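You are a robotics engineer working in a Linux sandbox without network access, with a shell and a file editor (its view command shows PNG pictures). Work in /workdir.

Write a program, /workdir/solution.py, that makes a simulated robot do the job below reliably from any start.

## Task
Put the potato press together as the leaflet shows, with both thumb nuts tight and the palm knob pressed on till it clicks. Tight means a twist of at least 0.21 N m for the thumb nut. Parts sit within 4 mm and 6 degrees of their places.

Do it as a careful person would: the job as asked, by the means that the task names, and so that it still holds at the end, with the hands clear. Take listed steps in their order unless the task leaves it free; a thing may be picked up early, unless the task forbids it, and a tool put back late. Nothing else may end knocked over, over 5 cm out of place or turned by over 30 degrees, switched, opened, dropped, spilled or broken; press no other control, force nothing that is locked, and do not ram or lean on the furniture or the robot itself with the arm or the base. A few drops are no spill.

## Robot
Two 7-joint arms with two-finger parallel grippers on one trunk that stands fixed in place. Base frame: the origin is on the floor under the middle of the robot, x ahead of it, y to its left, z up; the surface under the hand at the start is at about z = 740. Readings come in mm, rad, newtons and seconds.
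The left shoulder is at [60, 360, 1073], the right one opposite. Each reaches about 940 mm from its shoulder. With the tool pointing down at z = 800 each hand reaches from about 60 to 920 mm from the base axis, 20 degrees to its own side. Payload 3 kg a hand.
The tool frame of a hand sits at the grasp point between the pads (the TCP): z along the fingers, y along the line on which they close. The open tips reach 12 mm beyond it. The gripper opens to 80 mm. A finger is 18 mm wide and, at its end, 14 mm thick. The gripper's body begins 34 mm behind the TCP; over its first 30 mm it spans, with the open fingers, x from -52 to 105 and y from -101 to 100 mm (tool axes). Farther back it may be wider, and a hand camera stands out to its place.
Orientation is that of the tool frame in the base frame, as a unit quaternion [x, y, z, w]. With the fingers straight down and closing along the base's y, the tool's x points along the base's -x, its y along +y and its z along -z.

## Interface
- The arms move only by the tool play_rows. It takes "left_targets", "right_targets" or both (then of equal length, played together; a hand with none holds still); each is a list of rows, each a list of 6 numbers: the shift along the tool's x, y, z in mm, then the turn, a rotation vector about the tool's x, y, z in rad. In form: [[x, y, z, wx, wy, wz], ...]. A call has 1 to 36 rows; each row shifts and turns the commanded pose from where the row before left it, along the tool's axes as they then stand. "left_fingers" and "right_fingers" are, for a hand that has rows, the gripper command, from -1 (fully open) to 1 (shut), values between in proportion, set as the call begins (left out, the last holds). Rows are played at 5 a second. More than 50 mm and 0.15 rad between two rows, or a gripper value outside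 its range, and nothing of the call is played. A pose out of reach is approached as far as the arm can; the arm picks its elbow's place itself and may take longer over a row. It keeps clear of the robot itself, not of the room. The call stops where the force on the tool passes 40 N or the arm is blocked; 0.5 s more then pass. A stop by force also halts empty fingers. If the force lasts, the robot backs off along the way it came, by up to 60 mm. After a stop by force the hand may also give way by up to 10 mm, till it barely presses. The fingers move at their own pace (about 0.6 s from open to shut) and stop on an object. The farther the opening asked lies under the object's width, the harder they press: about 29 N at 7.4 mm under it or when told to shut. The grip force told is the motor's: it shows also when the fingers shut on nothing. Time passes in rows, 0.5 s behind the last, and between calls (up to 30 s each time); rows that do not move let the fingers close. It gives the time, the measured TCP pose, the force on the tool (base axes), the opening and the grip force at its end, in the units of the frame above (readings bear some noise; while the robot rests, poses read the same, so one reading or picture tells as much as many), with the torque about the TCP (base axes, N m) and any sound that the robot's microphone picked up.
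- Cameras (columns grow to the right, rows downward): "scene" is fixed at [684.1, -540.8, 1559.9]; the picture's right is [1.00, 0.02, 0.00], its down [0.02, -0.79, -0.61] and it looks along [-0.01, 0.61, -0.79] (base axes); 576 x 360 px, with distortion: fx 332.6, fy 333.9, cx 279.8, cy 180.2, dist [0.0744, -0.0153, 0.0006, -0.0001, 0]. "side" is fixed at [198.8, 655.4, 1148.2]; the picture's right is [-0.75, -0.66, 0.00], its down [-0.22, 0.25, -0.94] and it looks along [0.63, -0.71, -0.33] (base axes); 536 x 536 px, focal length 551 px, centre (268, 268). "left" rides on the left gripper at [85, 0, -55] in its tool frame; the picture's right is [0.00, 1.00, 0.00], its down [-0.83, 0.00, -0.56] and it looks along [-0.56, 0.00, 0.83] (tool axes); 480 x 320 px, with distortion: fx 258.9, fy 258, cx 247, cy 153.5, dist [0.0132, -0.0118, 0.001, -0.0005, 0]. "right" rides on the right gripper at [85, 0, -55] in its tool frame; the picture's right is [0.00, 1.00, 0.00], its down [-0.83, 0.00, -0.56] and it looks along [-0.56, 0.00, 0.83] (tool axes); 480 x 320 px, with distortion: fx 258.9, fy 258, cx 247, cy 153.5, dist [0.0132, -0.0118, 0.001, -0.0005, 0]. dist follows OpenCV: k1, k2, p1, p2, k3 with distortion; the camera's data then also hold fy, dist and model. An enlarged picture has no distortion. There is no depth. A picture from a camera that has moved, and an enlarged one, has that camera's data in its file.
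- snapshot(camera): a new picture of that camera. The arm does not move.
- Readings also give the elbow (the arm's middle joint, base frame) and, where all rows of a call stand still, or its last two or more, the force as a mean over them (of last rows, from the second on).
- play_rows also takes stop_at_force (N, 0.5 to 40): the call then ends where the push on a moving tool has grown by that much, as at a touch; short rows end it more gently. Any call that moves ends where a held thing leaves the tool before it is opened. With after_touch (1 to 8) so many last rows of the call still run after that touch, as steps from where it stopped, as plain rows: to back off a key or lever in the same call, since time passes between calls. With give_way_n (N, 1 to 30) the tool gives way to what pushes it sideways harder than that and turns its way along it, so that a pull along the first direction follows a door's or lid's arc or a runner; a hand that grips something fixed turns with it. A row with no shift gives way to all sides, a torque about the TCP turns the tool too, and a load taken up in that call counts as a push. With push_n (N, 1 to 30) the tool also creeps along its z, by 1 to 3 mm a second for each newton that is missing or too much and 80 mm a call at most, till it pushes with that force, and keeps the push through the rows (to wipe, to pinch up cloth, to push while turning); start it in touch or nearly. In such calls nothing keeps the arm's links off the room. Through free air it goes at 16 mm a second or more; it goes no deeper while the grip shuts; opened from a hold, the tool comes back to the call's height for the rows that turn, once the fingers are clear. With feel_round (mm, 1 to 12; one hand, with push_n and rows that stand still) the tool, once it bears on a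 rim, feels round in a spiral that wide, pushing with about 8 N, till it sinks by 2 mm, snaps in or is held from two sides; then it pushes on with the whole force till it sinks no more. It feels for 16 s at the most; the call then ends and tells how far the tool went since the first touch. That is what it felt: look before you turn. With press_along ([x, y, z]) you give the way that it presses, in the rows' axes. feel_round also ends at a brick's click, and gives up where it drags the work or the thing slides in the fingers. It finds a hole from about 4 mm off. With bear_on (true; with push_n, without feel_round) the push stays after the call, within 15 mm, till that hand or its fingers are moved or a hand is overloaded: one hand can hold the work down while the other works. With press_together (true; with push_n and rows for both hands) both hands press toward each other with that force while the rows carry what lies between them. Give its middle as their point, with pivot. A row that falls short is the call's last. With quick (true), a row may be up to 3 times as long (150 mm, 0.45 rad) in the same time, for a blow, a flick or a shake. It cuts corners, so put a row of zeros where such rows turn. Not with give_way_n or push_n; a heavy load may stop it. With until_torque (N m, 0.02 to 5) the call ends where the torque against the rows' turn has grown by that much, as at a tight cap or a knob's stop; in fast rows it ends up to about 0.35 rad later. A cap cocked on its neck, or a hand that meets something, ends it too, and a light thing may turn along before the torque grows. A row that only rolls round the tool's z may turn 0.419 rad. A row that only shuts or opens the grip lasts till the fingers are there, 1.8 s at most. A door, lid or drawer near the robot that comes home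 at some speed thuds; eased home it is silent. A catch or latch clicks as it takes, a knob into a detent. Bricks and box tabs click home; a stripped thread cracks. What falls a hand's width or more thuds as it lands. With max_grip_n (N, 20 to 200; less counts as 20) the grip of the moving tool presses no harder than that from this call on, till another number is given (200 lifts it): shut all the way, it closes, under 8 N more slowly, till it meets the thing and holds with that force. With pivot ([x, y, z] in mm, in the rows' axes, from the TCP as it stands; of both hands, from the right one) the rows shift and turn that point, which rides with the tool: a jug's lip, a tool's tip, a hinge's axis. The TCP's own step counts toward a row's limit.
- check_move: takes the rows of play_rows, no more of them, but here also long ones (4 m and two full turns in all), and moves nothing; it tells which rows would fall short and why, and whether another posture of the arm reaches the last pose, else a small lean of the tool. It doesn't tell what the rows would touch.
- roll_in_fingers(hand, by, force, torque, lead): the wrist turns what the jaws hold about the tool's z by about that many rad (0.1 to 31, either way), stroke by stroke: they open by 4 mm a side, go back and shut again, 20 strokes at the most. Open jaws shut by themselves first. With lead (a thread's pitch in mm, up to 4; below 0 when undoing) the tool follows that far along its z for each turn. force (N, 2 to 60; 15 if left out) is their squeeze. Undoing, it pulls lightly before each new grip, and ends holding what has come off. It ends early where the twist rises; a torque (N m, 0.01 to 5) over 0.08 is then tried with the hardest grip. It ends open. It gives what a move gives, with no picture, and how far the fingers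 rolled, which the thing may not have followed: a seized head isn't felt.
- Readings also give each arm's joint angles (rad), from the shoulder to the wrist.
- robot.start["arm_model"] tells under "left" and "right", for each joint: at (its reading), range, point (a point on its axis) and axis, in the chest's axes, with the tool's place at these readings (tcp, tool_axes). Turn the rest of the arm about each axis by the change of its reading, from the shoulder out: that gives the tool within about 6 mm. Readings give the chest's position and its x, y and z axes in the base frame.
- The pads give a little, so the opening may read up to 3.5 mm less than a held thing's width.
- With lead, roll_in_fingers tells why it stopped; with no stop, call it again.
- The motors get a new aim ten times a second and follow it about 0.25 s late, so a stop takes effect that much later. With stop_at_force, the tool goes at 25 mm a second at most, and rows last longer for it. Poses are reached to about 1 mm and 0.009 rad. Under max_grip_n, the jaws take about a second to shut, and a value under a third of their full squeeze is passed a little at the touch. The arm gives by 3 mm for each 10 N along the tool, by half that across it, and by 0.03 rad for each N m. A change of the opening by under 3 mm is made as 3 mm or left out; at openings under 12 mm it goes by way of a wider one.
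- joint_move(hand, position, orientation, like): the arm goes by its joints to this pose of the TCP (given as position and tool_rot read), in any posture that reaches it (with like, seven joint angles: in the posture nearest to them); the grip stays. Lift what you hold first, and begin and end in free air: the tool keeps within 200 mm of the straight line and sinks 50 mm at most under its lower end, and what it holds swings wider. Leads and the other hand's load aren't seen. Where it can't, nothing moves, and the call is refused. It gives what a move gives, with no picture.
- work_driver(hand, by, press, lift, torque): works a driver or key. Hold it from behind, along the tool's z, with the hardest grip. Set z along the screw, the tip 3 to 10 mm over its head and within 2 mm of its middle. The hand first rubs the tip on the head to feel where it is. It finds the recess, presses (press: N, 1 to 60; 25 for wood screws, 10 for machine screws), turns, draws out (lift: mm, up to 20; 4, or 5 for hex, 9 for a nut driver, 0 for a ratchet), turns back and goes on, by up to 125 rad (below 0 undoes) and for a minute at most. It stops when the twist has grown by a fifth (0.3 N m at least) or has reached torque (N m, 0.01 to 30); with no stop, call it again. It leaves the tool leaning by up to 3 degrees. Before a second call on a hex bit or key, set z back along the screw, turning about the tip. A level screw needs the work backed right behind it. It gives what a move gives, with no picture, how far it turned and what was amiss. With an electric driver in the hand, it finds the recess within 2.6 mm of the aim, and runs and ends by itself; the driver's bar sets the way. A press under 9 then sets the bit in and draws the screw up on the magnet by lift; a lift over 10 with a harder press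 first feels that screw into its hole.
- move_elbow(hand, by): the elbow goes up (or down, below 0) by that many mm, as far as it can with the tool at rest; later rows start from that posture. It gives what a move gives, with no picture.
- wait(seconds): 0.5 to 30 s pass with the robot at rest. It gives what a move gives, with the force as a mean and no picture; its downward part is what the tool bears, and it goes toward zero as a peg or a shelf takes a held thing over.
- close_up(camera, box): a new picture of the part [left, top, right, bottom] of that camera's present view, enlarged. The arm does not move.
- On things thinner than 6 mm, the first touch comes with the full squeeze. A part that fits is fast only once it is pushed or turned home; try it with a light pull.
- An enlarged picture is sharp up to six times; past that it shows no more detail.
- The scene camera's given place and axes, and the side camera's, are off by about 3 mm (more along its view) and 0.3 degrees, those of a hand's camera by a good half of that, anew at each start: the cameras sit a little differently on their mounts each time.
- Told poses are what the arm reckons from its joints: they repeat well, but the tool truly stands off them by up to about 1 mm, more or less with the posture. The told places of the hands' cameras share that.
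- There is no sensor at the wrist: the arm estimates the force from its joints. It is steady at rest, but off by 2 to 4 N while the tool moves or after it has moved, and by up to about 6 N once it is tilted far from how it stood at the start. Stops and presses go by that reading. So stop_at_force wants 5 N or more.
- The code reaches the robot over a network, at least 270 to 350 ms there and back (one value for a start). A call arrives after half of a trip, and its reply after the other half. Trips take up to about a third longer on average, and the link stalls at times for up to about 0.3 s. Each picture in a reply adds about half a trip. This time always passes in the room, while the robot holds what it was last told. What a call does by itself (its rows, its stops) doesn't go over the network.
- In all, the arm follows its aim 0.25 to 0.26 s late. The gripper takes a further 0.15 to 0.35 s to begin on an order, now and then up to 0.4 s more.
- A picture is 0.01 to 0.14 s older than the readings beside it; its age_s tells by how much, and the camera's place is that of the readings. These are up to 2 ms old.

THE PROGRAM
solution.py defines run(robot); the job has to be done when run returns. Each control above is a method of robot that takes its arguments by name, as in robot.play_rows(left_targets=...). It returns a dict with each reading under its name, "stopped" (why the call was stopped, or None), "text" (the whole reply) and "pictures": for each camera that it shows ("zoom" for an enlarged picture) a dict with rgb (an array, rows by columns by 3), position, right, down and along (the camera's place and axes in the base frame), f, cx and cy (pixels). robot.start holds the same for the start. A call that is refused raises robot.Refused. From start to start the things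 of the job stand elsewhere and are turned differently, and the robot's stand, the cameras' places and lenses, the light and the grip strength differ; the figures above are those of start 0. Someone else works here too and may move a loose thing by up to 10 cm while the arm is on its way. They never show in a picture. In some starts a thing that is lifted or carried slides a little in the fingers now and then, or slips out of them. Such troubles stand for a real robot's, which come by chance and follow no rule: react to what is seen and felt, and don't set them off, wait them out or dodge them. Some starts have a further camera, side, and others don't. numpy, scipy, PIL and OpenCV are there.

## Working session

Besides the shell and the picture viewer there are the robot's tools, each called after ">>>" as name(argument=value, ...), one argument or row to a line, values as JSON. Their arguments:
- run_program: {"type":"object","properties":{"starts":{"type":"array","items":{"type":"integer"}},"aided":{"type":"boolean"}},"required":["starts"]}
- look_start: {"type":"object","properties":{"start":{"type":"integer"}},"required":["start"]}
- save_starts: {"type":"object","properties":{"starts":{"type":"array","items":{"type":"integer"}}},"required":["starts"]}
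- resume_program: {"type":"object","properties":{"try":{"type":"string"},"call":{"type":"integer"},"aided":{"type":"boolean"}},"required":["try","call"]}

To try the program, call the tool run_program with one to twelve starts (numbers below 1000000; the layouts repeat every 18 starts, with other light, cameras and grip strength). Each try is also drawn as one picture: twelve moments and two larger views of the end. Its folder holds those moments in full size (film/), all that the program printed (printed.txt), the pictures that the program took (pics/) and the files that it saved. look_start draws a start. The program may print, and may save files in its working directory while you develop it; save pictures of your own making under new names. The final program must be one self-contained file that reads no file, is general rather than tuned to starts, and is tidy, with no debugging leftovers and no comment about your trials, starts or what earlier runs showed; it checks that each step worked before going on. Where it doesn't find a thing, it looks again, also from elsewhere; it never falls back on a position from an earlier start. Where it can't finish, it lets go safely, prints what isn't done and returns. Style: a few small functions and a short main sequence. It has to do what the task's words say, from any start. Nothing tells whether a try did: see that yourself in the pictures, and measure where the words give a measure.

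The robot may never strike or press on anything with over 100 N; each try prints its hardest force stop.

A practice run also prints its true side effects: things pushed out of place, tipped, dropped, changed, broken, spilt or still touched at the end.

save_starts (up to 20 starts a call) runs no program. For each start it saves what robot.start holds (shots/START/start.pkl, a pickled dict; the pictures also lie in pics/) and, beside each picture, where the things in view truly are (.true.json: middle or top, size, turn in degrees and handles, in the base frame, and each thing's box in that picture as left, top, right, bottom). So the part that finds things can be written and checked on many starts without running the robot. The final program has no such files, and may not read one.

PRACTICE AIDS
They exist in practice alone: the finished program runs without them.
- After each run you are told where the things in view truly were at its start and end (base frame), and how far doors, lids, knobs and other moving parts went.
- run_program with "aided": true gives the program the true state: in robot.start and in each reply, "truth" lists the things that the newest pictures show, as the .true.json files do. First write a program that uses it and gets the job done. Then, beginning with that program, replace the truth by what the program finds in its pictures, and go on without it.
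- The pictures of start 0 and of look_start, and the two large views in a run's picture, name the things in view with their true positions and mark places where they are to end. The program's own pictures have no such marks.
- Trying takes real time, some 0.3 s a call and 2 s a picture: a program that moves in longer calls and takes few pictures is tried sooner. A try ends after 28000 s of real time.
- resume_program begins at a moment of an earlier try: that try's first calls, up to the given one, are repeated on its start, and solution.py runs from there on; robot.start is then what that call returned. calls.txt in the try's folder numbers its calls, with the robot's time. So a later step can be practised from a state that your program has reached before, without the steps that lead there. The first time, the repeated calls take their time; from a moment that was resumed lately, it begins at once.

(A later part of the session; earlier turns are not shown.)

```bash
cd /workdir && cat dev/build.sh && wc -l dev/p*.py && cat dev/p4_job.py
```

```text
#!/bin/sh
# build.sh [final | resume RUNDIR STEPINDEX]
cd /workdir
cat dev/p[0-9]_*.py | grep -v '# dbg$' > dev/core.py
if [ "$1" = final ]; then cp dev/core.py solution.py; else cat dev/p[0-9]_*.py dev/debug_tail.py > solution.py; fi
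if [ "$1" = resume ]; then python3 - "$2" "$3" <<'PY'
import sys,pickle,base64
S=pickle.load(open(f'/workdir/runs/{sys.argv[1]}/states.pkl','rb'))
s=next(s for s in S if len(s['fitted'])==int(sys.argv[2]))
open('/workdir/solution.py','a').write(f"\n_STATE = {base64.b64encode(pickle.dumps(s))!r}\n")
print('resume at call',s['calls'])
PY
fi
python3 -c "import ast;ast.parse(open('solution.py').read())"
  284 dev/p1_shapes.py
  263 dev/p2_vision.py
  201 dev/p3_arm.py
  646 dev/p4_job.py
   33 dev/plans.py
   16 dev/probe1.py
   22 dev/probe2.py
   32 dev/probe_disc.py
 1497 total


# ---------------------------------------------------------------- planning

@dataclass(frozen=True)
class Step:
    """Where a part goes on the base: x along it, then heights of the part's foot."""
    shape: Shape
    x: float
    seat: float
    entry: float        # where it begins to go on
    let_go: float
    push: bool = False  # a tight fit
    tilt: float = 36    # how far the hand may lean


STEPS = (*(Step(SLEEVE, x, 16, 170, 100) for x in POSTS),
         Step(CUP, 0, 10, 16, 10),
         Step(CRADLE, 0, 58, 170, 58),
         Step(DISC, 0, 61, 74, 73),
         Step(TUBE, 0, 63, 70, 63),
         Step(PLUNGER, 0, 63, 123, 63, push=True),
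         Step(BRIDGE, 0, 146, 178, 146),
         *(Step(NUT, x, 158, 170, 166, tilt=0) for x in POSTS),
         Step(RING, 0, 158, 178, 167),
         Step(KNOB, 0, 167, 178, 166, push=True, tilt=18))


@dataclass
class Plan:
    """How a hand takes a part from one pose to another; hold is the tool's pose in the part's frame."""
    cost: float
    arm: Arm = None
    hold: np.ndarray = None
    start: np.ndarray = None
    goal: np.ndarray = None
    bias: np.ndarray = None     # what the picture of the held part gets wrong


def hold_by_top(shape, turn, tilt=0):
    height = shape.grip + 8.5 + (0 if shape is DISC else min(abs(tilt) / 7, 3))
    return up(height) @ spin(turn) @ lean(180 + tilt) @ up(-3.5)


def top_holds(shape, most):
    """Ways to hold an upright part, with the hand leaning by so many degrees at most."""
    return [hold_by_top(shape, turn, tilt) for tilt, turn in product(range(-most, most + 1, 6), shape.grip_turns)]


def foot_holds(shape, at, tilts=range(-24, 7, 6)):
    """Ways to hold a tipped part that leave its top free for the other hand."""
    foot, palm = up(shape.foot) @ spin(shape.grip_turns[0]), hand_solids(80)[6]
    holds = [foot @ lean(180 - slope(landing(shape, at)) + tilt) @ up(-6) for tilt in tilts]
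    return [hold for hold in holds if depth_in(palm, apply(inv(hold), skin(shape.solids))).max() < -2]


def any_holds(shape, at):
    """Ways to hold a part, however it lies, only to move it."""
    if slope(at) < 45:
        return top_holds(shape, 48)
    by_ends = pose((0, 0, shape.height / 2), (np.pi / 2, 0, 0)) @ up(-6)
    return foot_holds(shape, at, range(-48, 49, 12)) + [by_ends] * int(on_side(at) and shape.height < 66)


def pressing_holds(tilt):
    """Ways to set the lowest edge of the shut finger tips on a spot."""
    tools = [lean(tilt) @ spin(turn) @ DOWN for turn in range(0, 360 if tilt else 1, 30)]
    return [tool @ pose((*np.clip(40 * tool[2, :2], -8, 8), -12)) for tool in tools]


def span(shape, hold):
    """How wide the part is between the pads."""
    return shape.height if abs(hold[2, 1]) > 0.9 else shape.width


def gap(shape, hold):
    return min(80, span(shape, hold) + 14)


def poised(thing, tool):
    """The tool's pose with the finger tips just over the part."""
    return at_height(tool, thing.points[:, 2].max() + 22)


def ceiling(hold):
    """The height of the tool at which a part held so is clear of the press."""
    return TABLE + 200 + max(hold[2, 3], 20)


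def best_spin(arm, shape, at, hold, points, above=0):
    """The easiest way to take a part from this pose or bring it there: its cost and the part's pose."""
    points, opening = points[norm(points[:, :2] - at[:2, 3], axis=1) < 260], gap(shape, hold)
    best = (np.inf, None)
    for turn in shape.spins:
        tool = up(above) @ at @ turn @ hold
        if slope(tool) > 127 and (abs(tool[2, 1]) < 0.2 or shape is SPOT) and tip_height(tool, opening) > -4:
            cost = max(arm.strain(tool), arm.strain(at_height(tool, ceiling(hold)))) + (180 - slope(tool)) / 16
            room = clearance(tool, opening, points) if cost < best[0] else 0
            if room > 2.5 and cost + 40 / room < best[0]:
                best = cost + 40 / room, at @ turn
    return best


def make_plan(arms, shape, holds, start, goal, points):
    """The cheapest plan; without a goal, the part goes back to where it came from."""
    plans = [Plan(np.inf)]
    for arm, hold in product(arms, holds):
        there, first = best_spin(arm, shape, start, hold, points)
        if there < np.inf:
            here, last = (0, first) if goal is None else best_spin(arm, shape, goal, hold, points, 4)
            plans.append(Plan(there + here, arm, hold, first, last))
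    return min(plans, key=lambda plan: plan.cost)


def free_spots(shape, rest, points):
    """Places on the table between the arms for a part that rests so, the roomiest first."""
    tree, spots = cKDTree(points[:, :2]), []
    for x, y in product(range(540, 701, 20), range(-200, 241, 20)):
        spot = pose((x, y, TABLE)) @ spin(0 if on_side(rest) else 90) @ rest
        room = tree.query(apply(spot, skin(shape.solids))[:, :2])[0].min()
        if room > 12:
            spots.append((min(room, 60) - abs(y) / 8, spot))
    return [spot for _, spot in sorted(spots, key=lambda s: -s[0])[:25]]


def ways_out(thing, points):
    """The shifts along the table that take a part best into the open; one on its side goes along its axis."""
    tree, body = cKDTree(points[:, :2]), thing.points[:, :2]

    def cost(way):
        room = sum(min(tree.query(body + share * way[:2])[0].min(), 60) for share in (0.3, 0.6, 1))
        return norm(body.mean(0) + way[:2] - (620, 0)) + 9 * max(0, 510 - body[:, 0].min() - way[0]) - room

    axis = np.degrees(np.arctan2(thing.pose[1, 2], thing.pose[0, 2]))
    turns = axis + np.array([-25, 0, 25, 155, 180, 205]) if on_side(thing.pose) else range(0, 360, 30)
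    return sorted((apply(spin(turn), (60, 0, 0)) for turn in turns), key=cost)[:3]


def with_shadow(points):
    """The points, and more in the room beneath them."""
    above = points[points[:, 2] > TABLE + 45] - (0, 0, TABLE)
    return np.concatenate([points, *(above * (1, 1, share) + (0, 0, TABLE) for share in (0.25, 0.5, 0.75))])


# ---------------------------------------------------------------- what stands where

class Bench:
    """The two arms, and what their cameras have found on the table."""

    def __init__(self, robot):
        self.arms = [Arm(robot, "right"), Arm(robot, "left")]
        self.base = None
        self.fitted = []
        self.loose = []     # all else that has been found
        self.backdrop = []  # the first pictures of the table, without the things of the job

    def others(self, *things):
        return [t for t in (self.base, *self.fitted, *self.loose) if t not in things]

    def obstacles(self, *things):
        return with_shadow(np.concatenate([t.points for t in self.others(*things)]))

    def missing(self):
        shapes = [LEAFLET] + [step.shape for step in STEPS]
        for thing in self.fitted + self.loose:
            if thing.shape is not REST:
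                shapes.remove(thing.shape)
        return shapes

    def place(self, step, height):
        return self.base.pose @ pose((step.x, 0, height))

    def take_turn(self, arm):
        """Sends the other arm out of the way, and lets this one unwind if its elbow has swung out."""
        for each in self.arms:
            if (abs(each.read("joint angles")[2]) > 0.5 or slope(each.aim) < 120 if each is arm
                    else norm(each.aim[:3, 3] - each.home[:3, 3]) > 20):
                each.park()

    def set_base(self, at):
        self.base.pose = at
        for thing in self.fitted:
            thing.pose = at @ thing.seat

    def find_base(self, views):
        if self.base and support(BASE, self.base.pose, views, self.fitted) > 0.45:
            return
        found = find([BASE], views, [], 0.35)
        if not found:
            raise Setback("the base is not to be seen")
        self.base = self.base or found[0]
        self.set_base(min((found[0].pose @ turn for turn in BASE.spins), key=lambda at: norm(at - self.base.pose)))

    def calibrate(self, arm, views):
        """Finds how the hand's camera sits on its mount, from pictures of the base."""
        views += [arm.look_from(arm.overlook(self.base.pose[:3, 3], turn)) for turn in (-80, 0, 80)]
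        at = locate(BASE, self.base.pose, views[-3:], (5, 5, 0, 0, 0.02), ON_TABLE)[0]
        at, lens = fit(BASE, at, views, ON_TABLE, lens=True, reaches=(8, 6, 4, 3, 2, 2, 1.5))
        print('lens', arm.side, lens[:3, 3].round(2), (turn_of(lens) * 1e3).round(1), at[:3, 3].round(2), heading(at).round(2), support(BASE, at, views).round(2))  # dbg
        arm.lens, arm.calibrated = arm.lens @ lens, True
        self.set_base(at)

    def survey(self, turn):
        """Looks the table over with both hands and forgets what has gone; the first time, it notes what is there."""
        views = []
        for arm in self.arms:
            self.take_turn(arm)
            own = [arm.look_from(pose((x, y * arm.sign, TABLE + 270)) @ spin(turn) @ DOWN)
                   for x, y in ((540, 360), (720, 360), (720, 120), (540, 120))]
            if not arm.calibrated:
                self.find_base(own)
                self.calibrate(arm, own)
            views += own
        self.find_base(views)
        self.loose = [t for t in self.loose if t.shape in (REST, LEAFLET)
                      or support(t.shape, t.pose, views, self.others(t)) > t.shape.plain - 0.15]
        if not self.backdrop:
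            for faint, least in (((DISC, RING, PLUNGER), 0.6), ((), 0.4)):
                self.note(find([shape for shape in self.missing() if shape not in faint], views, self.others(), least))
            self.backdrop = [view.without(self.others()) for view in views]
        print('survey', ' '.join(f"{t.shape.name.split()[-1]} {t.pose[:2, 3].round()} {getattr(t, 'score', 0):.2f}" for t in self.loose))  # dbg
        _keep('survey', views)  # dbg
        return views

    def note(self, things):
        self.loose += things + [Thing(REST, up(-REST.face) @ t.pose) for t in things
                                if t.shape is DISC and abs(t.pose[2, 3] - TABLE - REST.face) < 2]

    def close_views(self, points, arm=None):
        """Yields a growing list of enlarged pictures of the points, each from another side."""
        arm = arm or self.arms[int(points[:, 1].mean() > 0)]
        self.take_turn(arm)
        views = []
        for turn in (0, 70, -70):
            views.append(arm.look_from(arm.overlook(points.mean(0), turn), np.r_[points - 8, points + 8]))
            yield views

    def examine(self, shape, at):
        """Looks closely at where a part seems to lie, and notes it, the right way round, if it is there."""
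        *_, views = self.close_views(Thing(shape, at).points)
        ways, others = [at, end_over_end(shape, at)] if on_side(at) or 180 in shape.falls else [at], self.others()
        finds = [locate(shape, way, views, (6, 6, 0, 0, 0.1), PROPPED, others, reaches=(10, 7, 4, 3, 2, 1.5))[0]
                 for way in ways]
        print('   examine', [(a[:3, 3].round().tolist(), round(slope(a)), round(float(support(shape, a, views, others)), 2), round(evidence(shape, a, views, others))) for a in finds], _true(self, Thing(shape, at)))  # dbg
        at = max(finds, key=lambda at: evidence(shape, at, views, others))
        if not propped(shape, at):
            at = fit(shape, settled(shape, at), views, ON_TABLE, others)[0]
        found = support(shape, at, views, others) - 0.35 * support(shape, at, self.backdrop) > shape.plain
        print('   backdrop', support(shape, at, self.backdrop).round(2), found)  # dbg
        if found:
            self.note([Thing(shape, at)])
        return found

    def look_on_base(self, step):
        """Notes the step's part if it is somewhere on the way into its place."""
        ends = [Thing(step.shape, self.place(step, height)).points for height in (step.seat, step.entry)]
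        *_, views = self.close_views(np.concatenate(ends))
        at, score = locate(step.shape, self.place(step, (step.seat + step.entry) / 2), views,
                           (1.5, 1.5, (step.entry - step.seat) / 2 + 4, 0, 0), (1, 1, 3, 0.01, 0.01, 0.01),
                           self.others())
        print('   on base', (inv(self.base.pose) @ at)[:3, 3].round(1), score.round(2), _true(self, Thing(step.shape, at)))  # dbg
        if score > step.shape.plain - 0.08:
            self.loose.append(Thing(step.shape, at, inv(self.base.pose) @ at))

    def look_for(self, shape, views, near):
        """Looks for a part that has been moved or has fallen, beginning near where it last was."""
        spots = [pose((x, y, TABLE)) for x, y in product(range(520, 961, 80), range(-400, 401, 80))]
        spots += [self.base.pose @ pose((x, y, BASE.face)) for x, y in product((-60, 0, 60), (-25, 25))]
        spots.sort(key=lambda spot: norm(spot[:2, 3] - near[:2]))
        flat = (0, *shape.falls)
        leaning = [tilt for tilt in (90, 18, 40, 65, 115, 140, 162) if tilt < max(60, *flat) + 45 and tilt not in flat]
        places = chain(product(spots[:24], flat), product(spots[:12], leaning),
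                       product(spots[24:], flat), product(spots[12:36], leaning))
        poses = chain((t.pose for t in find([shape], views, self.others(), shape.plain - 0.1)),
                      islice(hunt(shape, places, views, self.others()), 8))
        any(self.examine(shape, at) for at in poses)

    def look_at_base(self, arm, step):
        """Measures the base anew with the camera that measured the load."""
        spots = [(step.x + i, j, z) for i in (-9, 9) for j in (-9, 9) for z in (135, 180)]
        if step.x == 0 and step.entry < 178:
            spots = [(i, j, z) for i in (-75, 75) for j in (-30, 30) for z in (15, 170)]
        views = [arm.look(), arm.look(apply(self.base.pose, spots))]
        at, score = locate(BASE, self.base.pose, views, (2, 2, 0, 0, 0), (1.5, 1.5, 0.5, 0.002, 0.002, 0.01),
                           self.others(self.base))
        print('   base', at[:3, 3].round(2), heading(at).round(2), slope(at).round(2), score.round(2))  # dbg
        if score < 0.3:
            raise Setback("the base is not where it was")
        self.set_base(at)

    def seated(self, thing, step, arm):
        """Whether the pictures show the part in its place."""
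< truncated lines 317-388 >
... = view.tool @ inv(plan.hold)
        at, score = measure_load(thing.shape, expected, view)
        thing.pose = at @ plan.bias
        moved = inv(expected) @ thing.pose  # dbg
        print('   held', moved[:3, 3].round(2), np.degrees(turn_of(moved)).round(1), score.round(2), plan.arm.opening, _true(self, thing))  # dbg
        if score < 0.25:
            raise Setback(f"the {thing.shape.name} has shifted in the hand")
        plan.hold = inv(thing.pose) @ view.tool

    def carry(self, plan, goal):
        arm, shape, points = plan.arm, self.thing.shape, self.obstacles(self.thing)
        tree, body = cKDTree(points), apply(inv(plan.hold), skin(shape.solids))

        def room(tool):
            load = apply(tool, body)
            nearest = tree.query(load, distance_upper_bound=20)[0].min()
            return min(clearance(tool, arm.opening, points), nearest, load[:, 2].min() - TABLE - 10)

        self.load = plan
        _inject(self, plan, goal, room)  # dbg
        if slope(arm.aim) < 120:
            arm.swing(pose((540, 160 * arm.sign, HIGH)) @ DOWN)
        arm.carry(goal, room, ceiling(plan.hold))

    def put_down(self, plan, at):
        self.carry(plan, up(20) @ at @ plan.hold)
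        plan.arm.move(up(-3) @ at @ plan.hold, stop_at_force=6)
        plan.arm.fingers(gap(self.thing.shape, plan.hold))
        self.thing.pose, self.load = at, None
        plan.arm.rise()

    def drag(self):
        """Draws the part into the open with the shut finger tips on it; from behind, they topple a bar on edge."""
        thing, body, points = self.thing, self.thing.points, self.obstacles(self.thing)
        middle = apply(thing.pose, (0, 0, thing.shape.height / 2))[:2]
        aside = norm(body[:, :2] - middle, axis=1)
        top = np.r_[middle, body[aside < aside.min() + 8, 2].max()]
        backs = (0.45, 0) if on_side(thing.pose) and not thing.shape.round else (0,)
        for back, way, tilt in product(backs, ways_out(thing, points), (0, 16, 32, 48)):
            swept = np.concatenate([points - share * way for share in (0, 0.5, 1)])
            plan = make_plan(self.arms, SPOT, pressing_holds(tilt), pose(top - back * way), None, swept)
            if plan.arm:
                arm, tool = plan.arm, plan.start @ plan.hold
                print('   drag', arm.side, top.round(), way.round(), back, heading(tool).round(), slope(tool).round(), round(plan.cost, 1))  # dbg
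                self.take_turn(arm)
                arm.approach(up(15) @ tool, 0)
                arm.move(up(-min(5 if back else 30, tip_height(tool, 0) - 5)) @ tool, stop_at_force=6)
                start = up(-2.5 if arm.tool[2, 3] > tool[2, 3] - 6 else 2) @ arm.tool
                arm.move(start, pose(way) @ start, stop_at_force=25)
                print('   dragged', (arm.tool - tool)[:3, 3].round(1), arm.read('wrist_force'), _extra(arm.reply))  # dbg
                return arm.rise()

    def shift(self, suits, *keep_out):
        """Moves the part, resting as it does, to a free spot that suits."""
        thing, shape, points = self.thing, self.thing.shape, self.obstacles(self.thing)
        spots = free_spots(shape, landing(shape, thing.pose), np.concatenate([points, *keep_out]))
        plans = (make_plan(self.arms, shape, any_holds(shape, thing.pose), thing.pose, spot, points)
                 for spot in spots if suits(spot))
        plan = next((plan for plan in plans if plan.arm), Plan(np.inf))
        if not plan.arm:
            self.drag()
        self.pick(plan)
        self.put_down(plan, plan.goal)

    def bring_out(self, suits):
        """Shifts the part, and before it those other parts that are in the hand's way."""
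        thing, holds = self.thing, any_holds(self.thing.shape, self.thing.pose)
        movable = sorted((t for t in self.loose if t is not thing and t.shape not in (LEAFLET, REST, DISC)),
                         key=lambda t: norm(t.pose[:2, 3] - thing.pose[:2, 3]))
        for count in range(len(movable) + 1):
            plan = make_plan(self.arms, thing.shape, holds, thing.pose, None, self.obstacles(thing, *movable[:count]))
            if plan.arm:
                tool = plan.start @ plan.hold
                for self.thing in movable[:count]:
                    if clearance(tool, gap(thing.shape, plan.hold), with_shadow(self.thing.points)) < 4:
                        print('   aside', self.thing.shape.name)  # dbg
                        self.shift(lambda _: True, apply(tool, skin(hand_solids(80))))
                break
        self.thing = thing
        self.shift(suits)

    def foot_plan(self, at):
        shape = self.thing.shape
        starts = [at, end_over_end(shape, at)] if shape in (SLEEVE, TUBE) else [at]
        return min((make_plan(self.arms, shape, foot_holds(shape, at), start, None, self.obstacles(self.thing))
                    for start in starts), key=lambda plan: plan.cost)

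    def hand_over(self, plan):
        """Passes the part from the hand at its foot to the other one; returns that hand's plan."""
        shape, giver, taker = self.thing.shape, plan.arm, self.arms[plan.arm.sign < 0]
        hold = hold_by_top(shape, shape.grip_turns[0] + (180 if on_side(plan.start) else 10 + 90 * giver.sign))
        self.load = plan
        giver.go(at_height(giver.aim, ceiling(plan.hold)))
        meeting = pose((580, 0, HIGH)) @ spin(-90 * giver.sign) @ lean(90) @ spin(-shape.grip_turns[0])
        giver.swing(meeting @ plan.hold)
        self.look_at_load(plan)
        tool = self.thing.pose @ hold
        taker.swing(tool @ up(shape.grip - shape.height - 40))
        taker.move(tool @ up(shape.grip - shape.height - 10), opening=gap(shape, hold), rest=2)
        if taker.move(tool, stop_at_force=8):
            taker.fingers(0)
        print('   taken', taker.opening, taker.read('wrist_force'), giver.read('wrist_force'), _true(self, self.thing))  # dbg
        if taker.holds(shape.width):
            self.load = Plan(0, taker, hold)
        empty = taker if self.load is plan else giver
        empty.fingers(gap(shape, hold))
        empty.go(empty.aim @ up(-70))
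        empty.park()
        if empty is taker:
            raise Setback(f"the {taker.side} hand did not get the {shape.name}")
        return self.load

    def turn_over(self):
        """Rights the tipped part: one hand lifts it by its foot, the other takes its top and stands it up."""
        thing, shape = self.thing, self.thing.shape
        if not self.foot_plan(thing.pose).arm:
            self.bring_out(lambda at: self.foot_plan(at).arm)
        plan, points = self.foot_plan(thing.pose), self.obstacles(thing)
        self.pick(plan)
        plan = self.hand_over(plan)
        places = (best_spin(plan.arm, shape, spot, plan.hold, points)[1] for spot in free_spots(shape, up(0), points))
        plan.start = next((at for at in places if at is not None), None)
        if plan.start is None:
            raise Setback(f"there is no room for the {shape.name}")
        self.put_down(plan, plan.start)
        self.loose.remove(thing)
        if not self.examine(shape, thing.pose) or slope(self.loose[-1].pose) > 45:
            raise Setback(f"the {shape.name} did not stay upright")
        self.thing = self.loose[-1]

    def tool_for(self, plan, step, height):
        """The tool's pose with the held part over its place, the foot at this height."""
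        turn = heading(plan.goal) - heading(self.base.pose)
        return self.place(step, height) @ spin(turn if step.shape.round else 180 * round(turn / 180)) @ plan.hold

    def line_up(self, plan, step):
        """Brings the held part to just over its place, by pictures of both."""
        height = max(step.entry + 25, 190 - plan.hold[2, 3])
        beside = [self.tool_for(plan, step, height) @ pose((0, 0 if step.shape.round else y, 0)) for y in (-35, 35)]
        self.carry(plan, min(beside, key=lambda tool: norm(tool[:3, 3] - plan.arm.shoulder)))
        self.look_at_load(plan)
        self.look_at_base(plan.arm, step)
        plan.arm.go(self.tool_for(plan, step, height))
        plan.arm.hover(self.tool_for(plan, step, step.entry + 4))

    def lower(self, plan, step, feel):
        """Lowers the part into its place; tells whether it went in."""
        arm, deep = plan.arm, self.tool_for(plan, step, step.let_go + 3)[2, 3]
        goal = self.tool_for(plan, step, step.let_go - (30 if step.push else 1.5))
        for force in (28, 34) if step.push else (8, 14):
            if arm.tool[2, 3] > goal[2, 3]:
                arm.move(goal, stop_at_force=force)
            print('   down', apply(inv(self.base.pose), (arm.tool @ inv(plan.hold))[:3, 3]).round(1), arm.read('wrist_force'), _extra(arm.reply))  # dbg
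            if arm.tool[2, 3] < deep and (step.shape is not KNOB or arm.reply.get("heard")):
                break
        if feel and arm.tool[2, 3] > deep:
            arm.press(15, feel_round=4)
            print('   feel', apply(inv(self.base.pose), (arm.tool @ inv(plan.hold))[:3, 3]).round(1), arm.read('wrist_force'), _extra(arm.reply))  # dbg
        return arm.tool[2, 3] < deep

    def tighten(self, plan, step):
        """Screws the nut down, then turns it with the hardest grip until the twist shows that it is tight."""
        arm, seat = plan.arm, self.tool_for(plan, step, step.seat)[:3, 3]
        for _ in range(5):
            arm.reply = self.robot.roll_in_fingers(hand=arm.side, by=25, force=15, torque=0.25, lead=1.25)
            print('   roll', (arm.tool[:3, 3] - seat).round(1), arm.read('ft_torque'), arm.opening, _extra(arm.reply))  # dbg
            if arm.reply["stopped"] or arm.tool[2, 3] < seat[2] + 1:
                arm.roll(arm.sign * arm.read("joint angles")[6] - 0.9, opening=gap(NUT, plan.hold))
                arm.go(pose(seat - arm.aim[:3, 3]) @ arm.aim)
                arm.fingers(0)
                if not arm.holds(NUT.width):
                    break
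                stopped = arm.roll(1.2, 0.1, until_torque=0.26)
                print('   wrench', arm.read('ft_torque'), arm.opening, arm.read('finger_force'), arm.read('joint angles')[6], _extra(arm.reply))  # dbg
                if stopped:
                    arm.roll(0.6, 0.1)
                    print('   more', arm.read('ft_torque'), arm.opening, _extra(arm.reply))  # dbg
                    return
        raise Setback("the thumb nut does not get tight")

    def mount(self, plan, step):
        """Takes the part and puts it on; one that is on already is only pressed or turned home."""
        self.pick(plan)
        for attempt in range(3):
            if attempt or self.thing.seat is None:
                self.line_up(plan, step)
            if self.lower(plan, step, attempt > 0):
                break
        else:
            raise Setback(f"the {step.shape.name} does not go on")
        self.thing.pose, self.load = self.place(step, step.seat), None
        if step.shape is NUT:
            self.tighten(plan, step)
        plan.arm.fingers(min(80, step.shape.width + 10))
        print('   let go', _extra(plan.arm.reply))  # dbg
        plan.arm.rise()

    def choose(self, step):
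        """Decides which part to work on, and how; first come those that are half on or tipped."""
        options = []
        for self.thing in [t for t in self.loose if t.shape is step.shape]:
            if self.thing.seat is not None:
                return make_plan(self.arms, step.shape, top_holds(step.shape, step.tilt), self.thing.pose, None,
                                 self.obstacles(self.thing))
            if slope(self.thing.pose) > 45:
                self.turn_over()
            options.append((self.plan(self.thing.pose, step), self.thing))
        if not options:
            raise Setback(f"the {step.shape.name} is not to be seen")
        plan, self.thing = min(options, key=lambda option: option[0].cost)
        if not plan.arm or propped(step.shape, self.thing.pose):
            self.bring_out(lambda at: self.plan(at, step).arm)
            plan = self.plan(self.thing.pose, step)
        return plan

    def fit_part(self, step):
        plan, thing = self.choose(step), self.thing
        if thing.seat is None or thing.seat[2, 3] > step.seat + 2.5 or step.push or step.shape is NUT:
            self.mount(plan, step)
        if not self.seated(thing, step, plan.arm):
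            raise Setback(f"the {step.shape.name} is not in its place")
        thing.seat = pose((step.x, 0, step.seat))
        self.loose.remove(thing)
        self.fitted.append(thing)
        self.thing = None

    def let_go(self):
        """Puts back a part that still hangs in a hand, opens both hands and lifts them clear."""
        plan, troubles = self.load, (Setback, self.robot.Refused)
        held = plan and plan.arm.holds(span(self.thing.shape, plan.hold))
        if plan:
            self.thing.pose = plan.arm.tool @ inv(plan.hold)
        if held and plan.start is not None:
            with suppress(*troubles):
                self.put_down(plan, plan.start)
        for arm in self.arms:
            with suppress(*troubles):
                if held and self.load and arm is plan.arm:
                    arm.move(at_height(arm.aim, TABLE), stop_at_force=6)
                arm.aim = arm.tool
                arm.fingers(arm.opening + 14)
                arm.rise()
        self.load = None

    def look_again(self, step, turn):
        """Forgets the part that gave trouble, and finds it anew, along with any that it has knocked."""
        lost = self.thing or Thing(step.shape, pose((700, 0, TABLE)))
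        self.loose = [t for t in self.loose if t is not lost]
        views = self.survey(turn)
        if lost.shape is step.shape and norm((lost.pose - self.place(step, 0))[:2, 3]) < 50:
            self.look_on_base(step)
        for shape in self.missing():
            if shape is not LEAFLET:
                self.look_for(shape, views, lost.pose[:3, 3])

    def do(self, step):
        """Fits the step's part, with new looks and tries after setbacks; tells whether it is on."""
        for attempt, turn in enumerate((0, 0, 35, -35, 0, 35, -35, 0)):
            try:
                if attempt:
                    self.look_again(step, turn)
                elif not self.base:
                    self.survey(turn)
                self.fit_part(step)
                return True
            except (Setback, self.robot.Refused) as trouble:
                print(trouble)
                _trouble(self)  # dbg
                self.let_go()
        return False


def run(robot):
    job = Job(robot)
    _resume(job)  # dbg
    for step in STEPS[len(job.fitted):]:
        _mark(job, step)  # dbg
        if not job.do(step):
            break
    with suppress(Setback, robot.Refused):
        job.take_turn(None)
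    left = [step.shape.name for step in STEPS[len(job.fitted):]]
    print(f"Not fitted: {', '.join(left)}." if left else "The potato press is put together.")
```

```bash
cd /workdir && cat dev/p3_arm.py
```

```text
# ---------------------------------------------------------------- moving

DOWN = lean(180)    # fingers straight down, the camera on the robot's side
STILL = [0.0] * 6
SAFE = TABLE + 213  # all but the leaflet lies well below this
HIGH = TABLE + 320  # the hands swing and meet this high
EASY = [0, -0.4, 0, 2.5, 0, 1, 0]   # the elbow up and every joint well inside its range


class Setback(Exception):
    """A step did not work out."""


class Arm:
    def __init__(self, robot, side):
        self.robot, self.side, self.sign = robot, side, 1 if side == "left" else -1
        self.shoulder = np.array(robot.start["arm_model"][side]["point"][0]) + robot.start["chest position"]
        self.reply = robot.start
        self.aim = self.tool
        self.wide = robot.start["pictures"][side]
        self.mount = inv(self.tool) @ camera_pose(self.wide)
        self.lens, self.calibrated = np.eye(4), False
        self.home = pose((430, 420 * self.sign, HIGH)) @ DOWN
        self.in_vain = []   # the poses at which it has failed to take a part

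    def read(self, name):
        return self.reply[f"{self.side}_{name}"]

    @property
    def tool(self):
        return pose(self.read("position"), Rotation.from_quat(self.read("tool_rot")).as_rotvec())

    @property
    def opening(self):
        return self.read("gripper_width")

    def holds(self, width):
        return abs(self.opening - width + 1.5) < 3.5

    def twist(self, tool):
        """The tool's heading in degrees, unwrapped so that the last joint stays in its range."""
        out = tool[:3, 3] - self.shoulder
        bearing = np.degrees(np.arctan2(out[1], out[0]))
        return bearing + self.sign * ((self.sign * (heading(tool) - bearing) + 225) % 360 - 225)

    def strain(self, tool):
        """A small number for an easy posture, infinity for one out of reach."""
        flange = tool[:3, 3] - 207 * tool[:3, 2] - self.shoulder
        along = flange @ tool[:3, 2]
        stretch = np.hypot(along, norm(flange - along * tool[:3, 2]) - 88)
        roll = self.sign * (self.twist(tool) - np.degrees(np.arctan2(flange[1], flange[0])))
        failures = sum(norm((tool - other) * (60, 60, 60, 1)) < 30 for other in self.in_vain)
        if stretch > 712 or abs(roll + 45) > 60 + slope(tool) / 2 or failures > 1:
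            return np.inf
        return abs(roll + 20) / 60 + max(0, stretch - 670) / 12 + 6 * failures

    def line(self, start, goal, stride=48):
        """Poses along a straight line, one for each row; it begins and ends gently."""
        swing = self.twist(goal) - self.twist(start) if norm(turn_of(inv(start) @ goal)) > 0.2 else 0
        rest = turn_of(inv(spin(swing) @ start) @ goal)
        shift = goal[:3, 3] - start[:3, 3]
        count = int(np.ceil(1.5 * max(norm(shift) / stride, (abs(np.radians(swing)) + norm(rest)) / 0.145, 0.1)))
        way = []
        for share in np.arange(1, count + 1) / count:
            share = share * share * (3 - 2 * share)
            way.append(spin(swing * share) @ start @ pose(turn=rest * share))
            way[-1][:3, 3] = start[:3, 3] + shift * share
        return way

    def play(self, rows, opening=None, **options):
        if opening is not None:
            options[f"{self.side}_fingers"] = float(np.clip(1 - opening / 40, -1, 1))
        self.reply = self.robot.play_rows(**{f"{self.side}_targets": rows}, **options)
        return self.reply["stopped"]

    def follow(self, way, rest=1, **options):
        """Goes through the poses, one a row; tells whether it got to the last without a stop."""
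        steps = [inv(a) @ b for a, b in zip((self.aim, *way), way)]
        rows = [[*step[:3, 3].tolist(), *turn_of(step).tolist()] for step in steps] + [STILL] * rest
        stopped = any(self.play(rows[first:first + 36], **options) for first in range(0, len(rows), 36))
        miss = inv(way[-1]) @ self.tool
        arrived = not stopped and norm(miss[:3, 3]) < 4 and norm(turn_of(miss)) < 0.04
        if not stopped and not arrived: print('   SHORT', way[-1][:3, 3].round(1), miss[:3, 3].round(1), turn_of(miss).round(3))  # dbg
        self.aim = way[-1] @ pose(0.4 * miss[:3, 3], 0.3 * turn_of(miss)) if arrived else self.tool
        return arrived

    def move(self, *goals, **options):
        way = [tool for a, b in zip((self.aim, *goals), goals) for tool in (*self.line(a, b), b)]
        return self.follow(way[:-1], **options)

    def stopped(self):
        return Setback(f"the {self.side} arm was stopped: {self.reply['stopped'] or 'out of reach'}")

    def go(self, *goals, **options):
        if not self.move(*goals, **options) and (self.reply["stopped"] or not self.move(goals[-1], **options)):
            raise self.stopped()

    def hover(self, goal):
        """Goes to a pose and takes out what it misses sideways."""
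        for _ in range(4):
            self.go(goal, rest=2)
            if norm(self.tool[:2, 3] - goal[:2, 3]) < 0.35:
                break

    def carry(self, goal, room, ceiling):
        """Goes to the goal, rising as far as the things on the way ask; room tells the space round a pose."""
        way = [self.aim] + self.line(self.aim, at_height(goal, self.aim[2, 3]), 30)
        needs = maximum_filter([next(z + 10 for z in np.arange(ceiling - 10, TABLE - 20, -10)
                                     if room(at_height(tool, z)) < 15) for tool in way], 3)
        needs = np.minimum(np.maximum.accumulate(needs), np.maximum.accumulate(needs[::-1])[::-1])
        needs[[0, -1]] = np.maximum(needs[[0, -1]], (self.aim[2, 3], goal[2, 3]))
        rows = np.arange(len(way))
        way = [at_height(tool, (needs - 30 * np.abs(rows - row)).max()) for row, tool in zip(rows, way)]
        if not self.follow(self.line(self.aim, way[0], 30) + way[1:]) and self.reply["stopped"]:
            raise self.stopped()
        self.go(goal, rest=2)

    def swing(self, goal, like=EASY):
        """Goes to a pose in free air by the joints."""
        self.reply = self.robot.joint_move(hand=self.side, position=goal[:3, 3].tolist(), like=like,
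                                           orientation=Rotation.from_matrix(goal[:3, :3]).as_quat().tolist())
        self.aim = self.tool
        if self.reply["stopped"]:
            raise self.stopped()

    def roll(self, angle, stride=0.4, **options):
        """Turns the tool about its own z; tells why it stopped, if it did."""
        count = int(abs(angle) / stride) + 1
        stopped = self.play([[0, 0, 0, 0, 0, float(angle / count)]] * count + [STILL], **options)
        self.aim = self.tool
        return stopped

    def rise(self, height=SAFE + 12):
        if self.aim[2, 3] < height - 1:
            self.move(at_height(self.aim, height))

    def park(self):
        self.rise(SAFE + 57)
        self.swing(self.home)

    def overlook(self, target, turn=0, height=235):
        """A pose within reach from which the camera looks down on the target."""
        out = target[:2] - self.shoulder[:2]
        facing = pose((*target[:2], TABLE), (0, 0, np.arctan2(out[1], out[0])))
        poses = [facing @ pose((-back, 0, height)) @ spin(turn) @ DOWN for back in range(60, 300, 10)]
        return next((tool for tool in poses if self.strain(tool) < np.inf), poses[-1])

    def approach(self, tool, opening):
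        """Takes the empty hand over everything to a pose."""
        hand = skin(hand_solids(80))
        height = max(tool[2, 3], *(SAFE - (hand @ end[2, :3]).min() for end in (self.aim, tool)))
        self.go(at_height(self.aim, max(height, self.aim[2, 3])), at_height(tool, height), tool,
                rest=3, opening=opening)

    def look_from(self, tool, points=None):
        self.approach(tool, 80)
        return self.look(points)

    def press(self, force, **options):
        """Pushes straight down with this force."""
        self.play([STILL] * 15, push_n=force, press_along=(-self.tool[2, :3]).tolist(), **options)
        self.aim = self.tool

    def fingers(self, opening):
        """Sets the jaws, and once more if they were stopped, as by rubber that gives at the first touch."""
        if self.play([STILL] * 4, opening):
            self.play([STILL] * 4, opening)

    def look(self, points=None):
        """A new picture; given points, it is enlarged to show just them."""
        if points is None:
            picture = self.robot.snapshot(camera=self.side)["pictures"][self.side]
        else:
            size = np.array(self.wide["rgb"].shape[1::-1])
            pixels = np.clip(View(self.wide, self.tool @ self.mount @ self.lens, None, 0).pixels(points), 0, size)
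            half = size / 2 * np.clip(((np.ptp(pixels, axis=0) + 24) / size).max(), 1 / 5, 0.97)
            middle = np.clip((pixels.min(0) + pixels.max(0)) / 2, half, size - half)
            box = np.r_[middle - half, middle + half].round().astype(int).tolist()
            picture = self.robot.close_up(camera=self.side, box=box)["pictures"]["zoom"]
        camera = camera_pose(picture)
        return View(picture, camera @ self.lens, camera @ inv(self.mount), self.opening)


def tip_height(tool, opening):
    """How far the lowest corner of the finger tips is over the table."""
    return tool[2, 3] + 12 * tool[2, 2] - np.abs(tool[2, :2]) @ (9, opening / 2 + 14) - TABLE


def clearance(tool, opening, points):
    """The least distance between the hand and the points, or between its body and the table."""
    local = apply(inv(tool), points)
    local = local[np.abs(local).max(1) < 170]
    least = 30.0
    for index, s in enumerate(hand_solids(opening)):
        middle, half = np.array([s.x, s.y, (s.z0 + s.z1) / 2]), np.array([s.rx, s.ry, (s.z1 - s.z0) / 2])
        least = norm(np.maximum(np.abs(local - middle) - half, 0), axis=1).min(initial=least)
        if index >= 6:
            least = min(least, apply(tool, middle)[2] - np.abs(tool[2, :3]) @ half - TABLE)
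    return least
```

```bash
cd /workdir && sed -n 312,392p dev/p4_job.py; cat dev/debug_tail.py
```

```text
    def plan(self, start, step):
        shape = step.shape
        return make_plan(self.arms, shape, top_holds(shape, step.tilt), start, self.place(step, step.let_go),
                         self.obstacles(self.thing))

    def pick(self, plan):
        thing, arm = self.thing, plan.arm
        if not arm:
            raise Setback(f"no hand can take the {thing.shape.name}")
        shape, others = thing.shape, self.others(thing)
        print('   pick', arm.side, (plan.start @ plan.hold)[:3, 3].round(1), heading(plan.start @ plan.hold).round(), 'tilt', np.degrees(np.arcsin((plan.start @ plan.hold)[2, 0])).round(), 'cost', round(plan.cost, 1))  # dbg
        self.take_turn(arm)
        arm.in_vain.append(plan.start @ plan.hold)
        view = arm.look_from(poised(thing, plan.start @ plan.hold), np.r_[thing.points - 6, thing.points + 6])
        at, score = locate(shape, plan.start, [view], (9, 9, 0, 0, 0.05), ON_TABLE, others)
        print('   seen', (at[:3, 3] - plan.start[:3, 3]).round(2), score.round(2), np.round(arm.read('joint angles'), 1))  # dbg
        if score < shape.plain - 0.15:
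            raise Setback(f"the {shape.name} is not where it was")
        thing.pose = plan.start = at
        tool, opening = at @ plan.hold, gap(shape, plan.hold)
        arm.go(poised(thing, tool), opening=opening, rest=2)
        arm.move(up(max(0, -0.5 - tip_height(tool, opening))) @ tool, stop_at_force=8)
        if arm.tool[2, 3] > tool[2, 3] + 5:
            raise Setback(f"the fingers met something over the {shape.name}")
        arm.fingers(max(0, shape.width - shape.squeeze))
        self.study_grip(plan)
        arm.in_vain.pop()

    def study_grip(self, plan):
        """Measures how the part sits in the fingers while it still stands level."""
        shape, grip = self.thing.shape, inv(plan.arm.tool) @ plan.start
        grip[1, 3] -= apply(grip, (0, 0, shape.height / 2))[1]
        plan.hold = inv(grip)
        view = self.show_load(plan)
        at, score = locate(shape, view.tool @ grip, [view], (2, 2, 0, 0, 0), (2, 2, 0.2, 1e-4, 1e-4, 0.02))
        plan.hold = inv(at) @ view.tool
        plan.bias = inv(measure_load(shape, at, view)[0]) @ at
        print('   grip', plan.arm.opening, plan.arm.read('finger_force'), (inv(view.tool @ grip) @ at)[:3, 3].round(2), score.round(2), 'bias', plan.bias[:3, 3].round(1), np.degrees(turn_of(plan.bias)).round(1))  # dbg
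        if score < 0.25:
            raise Setback(f"the {shape.name} is badly gripped")

    def show_load(self, plan):
        thing = self.thing
        thing.pose = plan.arm.tool @ inv(plan.hold)
        if not plan.arm.holds(span(thing.shape, plan.hold)):
            raise Setback(f"the {thing.shape.name} is not in the hand")
        return plan.arm.look(np.r_[thing.points - 3, thing.points + 3])

    def look_at_load(self, plan):
        """Checks that the part is in the hand, and measures how it has moved there since it was gripped."""
        thing, view = self.thing, self.show_load(plan)
        expected = view.tool @ inv(plan.hold)
        at, score = measure_load(thing.shape, expected, view)
        thing.pose = at @ plan.bias
        moved = inv(expected) @ thing.pose  # dbg
        print('   held', moved[:3, 3].round(2), np.degrees(turn_of(moved)).round(1), score.round(2), plan.arm.opening, _true(self, thing))  # dbg
        if score < 0.25:
            raise Setback(f"the {thing.shape.name} has shifted in the hand")
        plan.hold = inv(thing.pose) @ view.tool

    def carry(self, plan, goal):
        arm, shape, points = plan.arm, self.thing.shape, self.obstacles(self.thing)
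        tree, body = cKDTree(points), apply(inv(plan.hold), skin(shape.solids))

        def room(tool):
            load = apply(tool, body)
            nearest = tree.query(load, distance_upper_bound=20)[0].min()
            return min(clearance(tool, arm.opening, points), nearest, load[:, 2].min() - TABLE - 10)

        self.load = plan
        _inject(self, plan, goal, room)  # dbg
        if slope(arm.aim) < 120:
            arm.swing(pose((540, 160 * arm.sign, HIGH)) @ DOWN)
        arm.carry(goal, room, ceiling(plan.hold))

    def put_down(self, plan, at):
        self.carry(plan, up(20) @ at @ plan.hold)
        plan.arm.move(up(-3) @ at @ plan.hold, stop_at_force=6)
        plan.arm.fingers(gap(self.thing.shape, plan.hold))
        self.thing.pose, self.load = at, None


# ---- development only
import pickle as _pickle, traceback as _tb, base64 as _b64
_LOG, _KEPT, _STATES, _NOW = [], [], [], {'time': 0, 'truth': None, 'calls': 0}
_Q = []
_fit0, _run0 = fit, run
_SH = {s.name: s for s in list(globals().values()) if isinstance(s, Shape)}
def _pack(views): return [(v.picture, v.camera, v.tool, v.opening) for v in views]
def fit(shape, at, views, spread, others=(), **kw):
    out = _fit0(shape, at, views, spread, others, **kw)
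    if len(views) < 4:
        _LOG.append(dict(shape=shape.name, start=at, at=out[0], spread=spread, others=[(t.shape.name, t.pose) for t in others], views=_pack(views), time=_NOW['time']))
    return out
def _keep(tag, views): _KEPT.append((tag, _NOW['time'], _pack(views), _NOW['truth']))
def _extra(reply):
    return {k: (v[:70] if isinstance(v, str) else v) for k, v in reply.items() if v and k not in ('text', 'truth', 'pictures') and not k.startswith(('chest', 'left_', 'right_', 'left j', 'right j', 'stopped in'))}
def _true(job, thing):
    ts = [t for t in _NOW['truth'] or () if t['name'] == thing.shape.name]
    if not ts: return f"#{len(_LOG) - 1}"
    mid = thing.points.mean(0)
    t = min(ts, key=lambda t: norm(mid - t['centre']))
    return f"#{len(_LOG) - 1} true {(np.array(t['centre'][:2]) - thing.pose[:2, 3]).round().tolist()} z {t['foot_top_z'][0] - thing.pose[2, 3]:.0f} tilt {t['tilt']}"
def _trouble(job):
    print('   !! at', _NOW, ) if 0 else print('   !! at', _NOW['time'], 'call', _NOW['calls'], [(a.side, a.tool[:3, 3].round().tolist(), a.opening, _extra(a.reply)) for a in job.arms])
    job.robot.wait(seconds=1)
    job.robot.snapshot(camera='scene')
    known = job.others(job.thing)
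    print('   !! truth', [(t['name'].split()[-1], t['centre'], t['tilt']) for t in _NOW['truth'] or () if t['name'] in _SH and 'leaflet' not in t['name'] and not (t['tilt'] > 177 and t['name'] in ('spacer sleeve', 'hopper tube')) and
          (t['tilt'] > 3 or not any(k.shape.name == t['name'] and norm(k.pose[:2, 3] - t['centre'][:2]) < 5 for k in known))])
def _mark(job, step):
    print(step.shape.name, step.x, 'time', _NOW['time'], 'call', _NOW['calls'])
    if job.base:
        _STATES.append(dict(calls=_NOW['calls'], base=job.base.pose, fitted=[(t.shape.name, t.pose, t.seat) for t in job.fitted], loose=[(t.shape.name, t.pose) for t in job.loose],
                            arms=[(a.lens, a.aim, a.mount, {**a.wide, 'rgb': a.wide['rgb'].shape}) for a in job.arms]))
def _resume(job):
    if globals().get('_STATE'):
        s = _pickle.loads(_b64.b64decode(_STATE))
        _NOW['calls'] = s['calls']
        job.base = Thing(BASE, s['base'])
        job.fitted = [Thing(_SH[n], p, q) for n, p, q in s['fitted']]
        job.loose = [Thing(_SH[n], p) for n, p in s['loose']]
        for a, (lens, aim, mount, wide) in zip(job.arms, s['arms']):
            a.lens, a.aim, a.mount, a.wide, a.calibrated = lens, aim, mount, {**wide, 'rgb': np.zeros(wide['rgb'], np.uint8)}, True
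_DROPS, _RNG = {}, []
def _inject(job, plan, goal, room):
    """Development only: lets the part fall part-way along a carry."""
    name = job.thing.shape.name
    if not _RNG: _RNG.append(np.random.default_rng(int(abs(sum(job.robot.start['left_position'])) * 10) + _DROPS.get('seed', 0)))
    key = ('done', len(job.fitted))
    if key in _NOW or slope(plan.arm.aim) < 120 or plan.arm.aim[2, 3] > TABLE + 130: return
    _NOW[key] = True
    if _RNG[0].random() < _DROPS.get(name.split()[-1], _DROPS.get('all', 0)):
        _NOW['drop'] = int(_RNG[0].integers(*_DROPS.get('rows', (2, 11))))
_follow0 = Arm.follow
def _follow(self, way, rest=1, **o):
    k = _NOW.pop('drop', None)
    if k is None: return _follow0(self, way, rest, **o)
    k = max(1, min(k, len(way) - 3))
    tilt = _RNG[0].uniform(-7, 7, 2)
    skew = pose(turn=np.radians((*tilt, 0)) * 0.7)
    if not _follow0(self, way[:k], 0) or not _follow0(self, [way[k - 1] @ skew], 0): return False
    print('   INJECTED drop at row', k, self.tool[:3, 3].round())
    _follow0(self, [w @ skew for w in way[k:k + 3]], 1, opening=min(80, self.opening + 10))
    self.reply['stopped'] = 'injected'
    return False
Arm.follow = _follow
class _Spy:
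    def __init__(self, robot):
        self._r = robot
        if globals().get('_STATE'):
            arms = _pickle.loads(_b64.b64decode(_STATE))['arms']
            self.start = {**robot.start, 'pictures': {'right': arms[0][3], 'left': arms[1][3]}}
    def __getattr__(self, name):
        f = getattr(self._r, name)
        if name in ('start', 'Refused'): return f
        def call(**kw):
            r = f(**kw)
            _NOW['calls'] += 1
            if "left_joint angles" in r: _Q.append((name, _NOW["calls"], r["time"], r["left_position"], r["right_position"], r["left_joint angles"], r["right_joint angles"]))
            _NOW['time'] = r.get('time', _NOW['time'])
            if r.get('pictures') and 'truth' in r: _NOW['truth'] = r['truth']
            if r.get('heard'): print('   HEARD', r['heard'], 'time', _NOW['time'], 'call', _NOW['calls'])
            return r
        return call
def run(robot):
    try:
        _run0(_Spy(robot))
    except Exception:
        _tb.print_exc()
    _pickle.dump(_LOG, open('fits.pkl', 'wb')); _pickle.dump(_KEPT, open('kept.pkl', 'wb')); _pickle.dump(_STATES, open('states.pkl', 'wb'))
    _pickle.dump(_Q, open("q.pkl", "wb"))
    print(' ' * 3000)
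```

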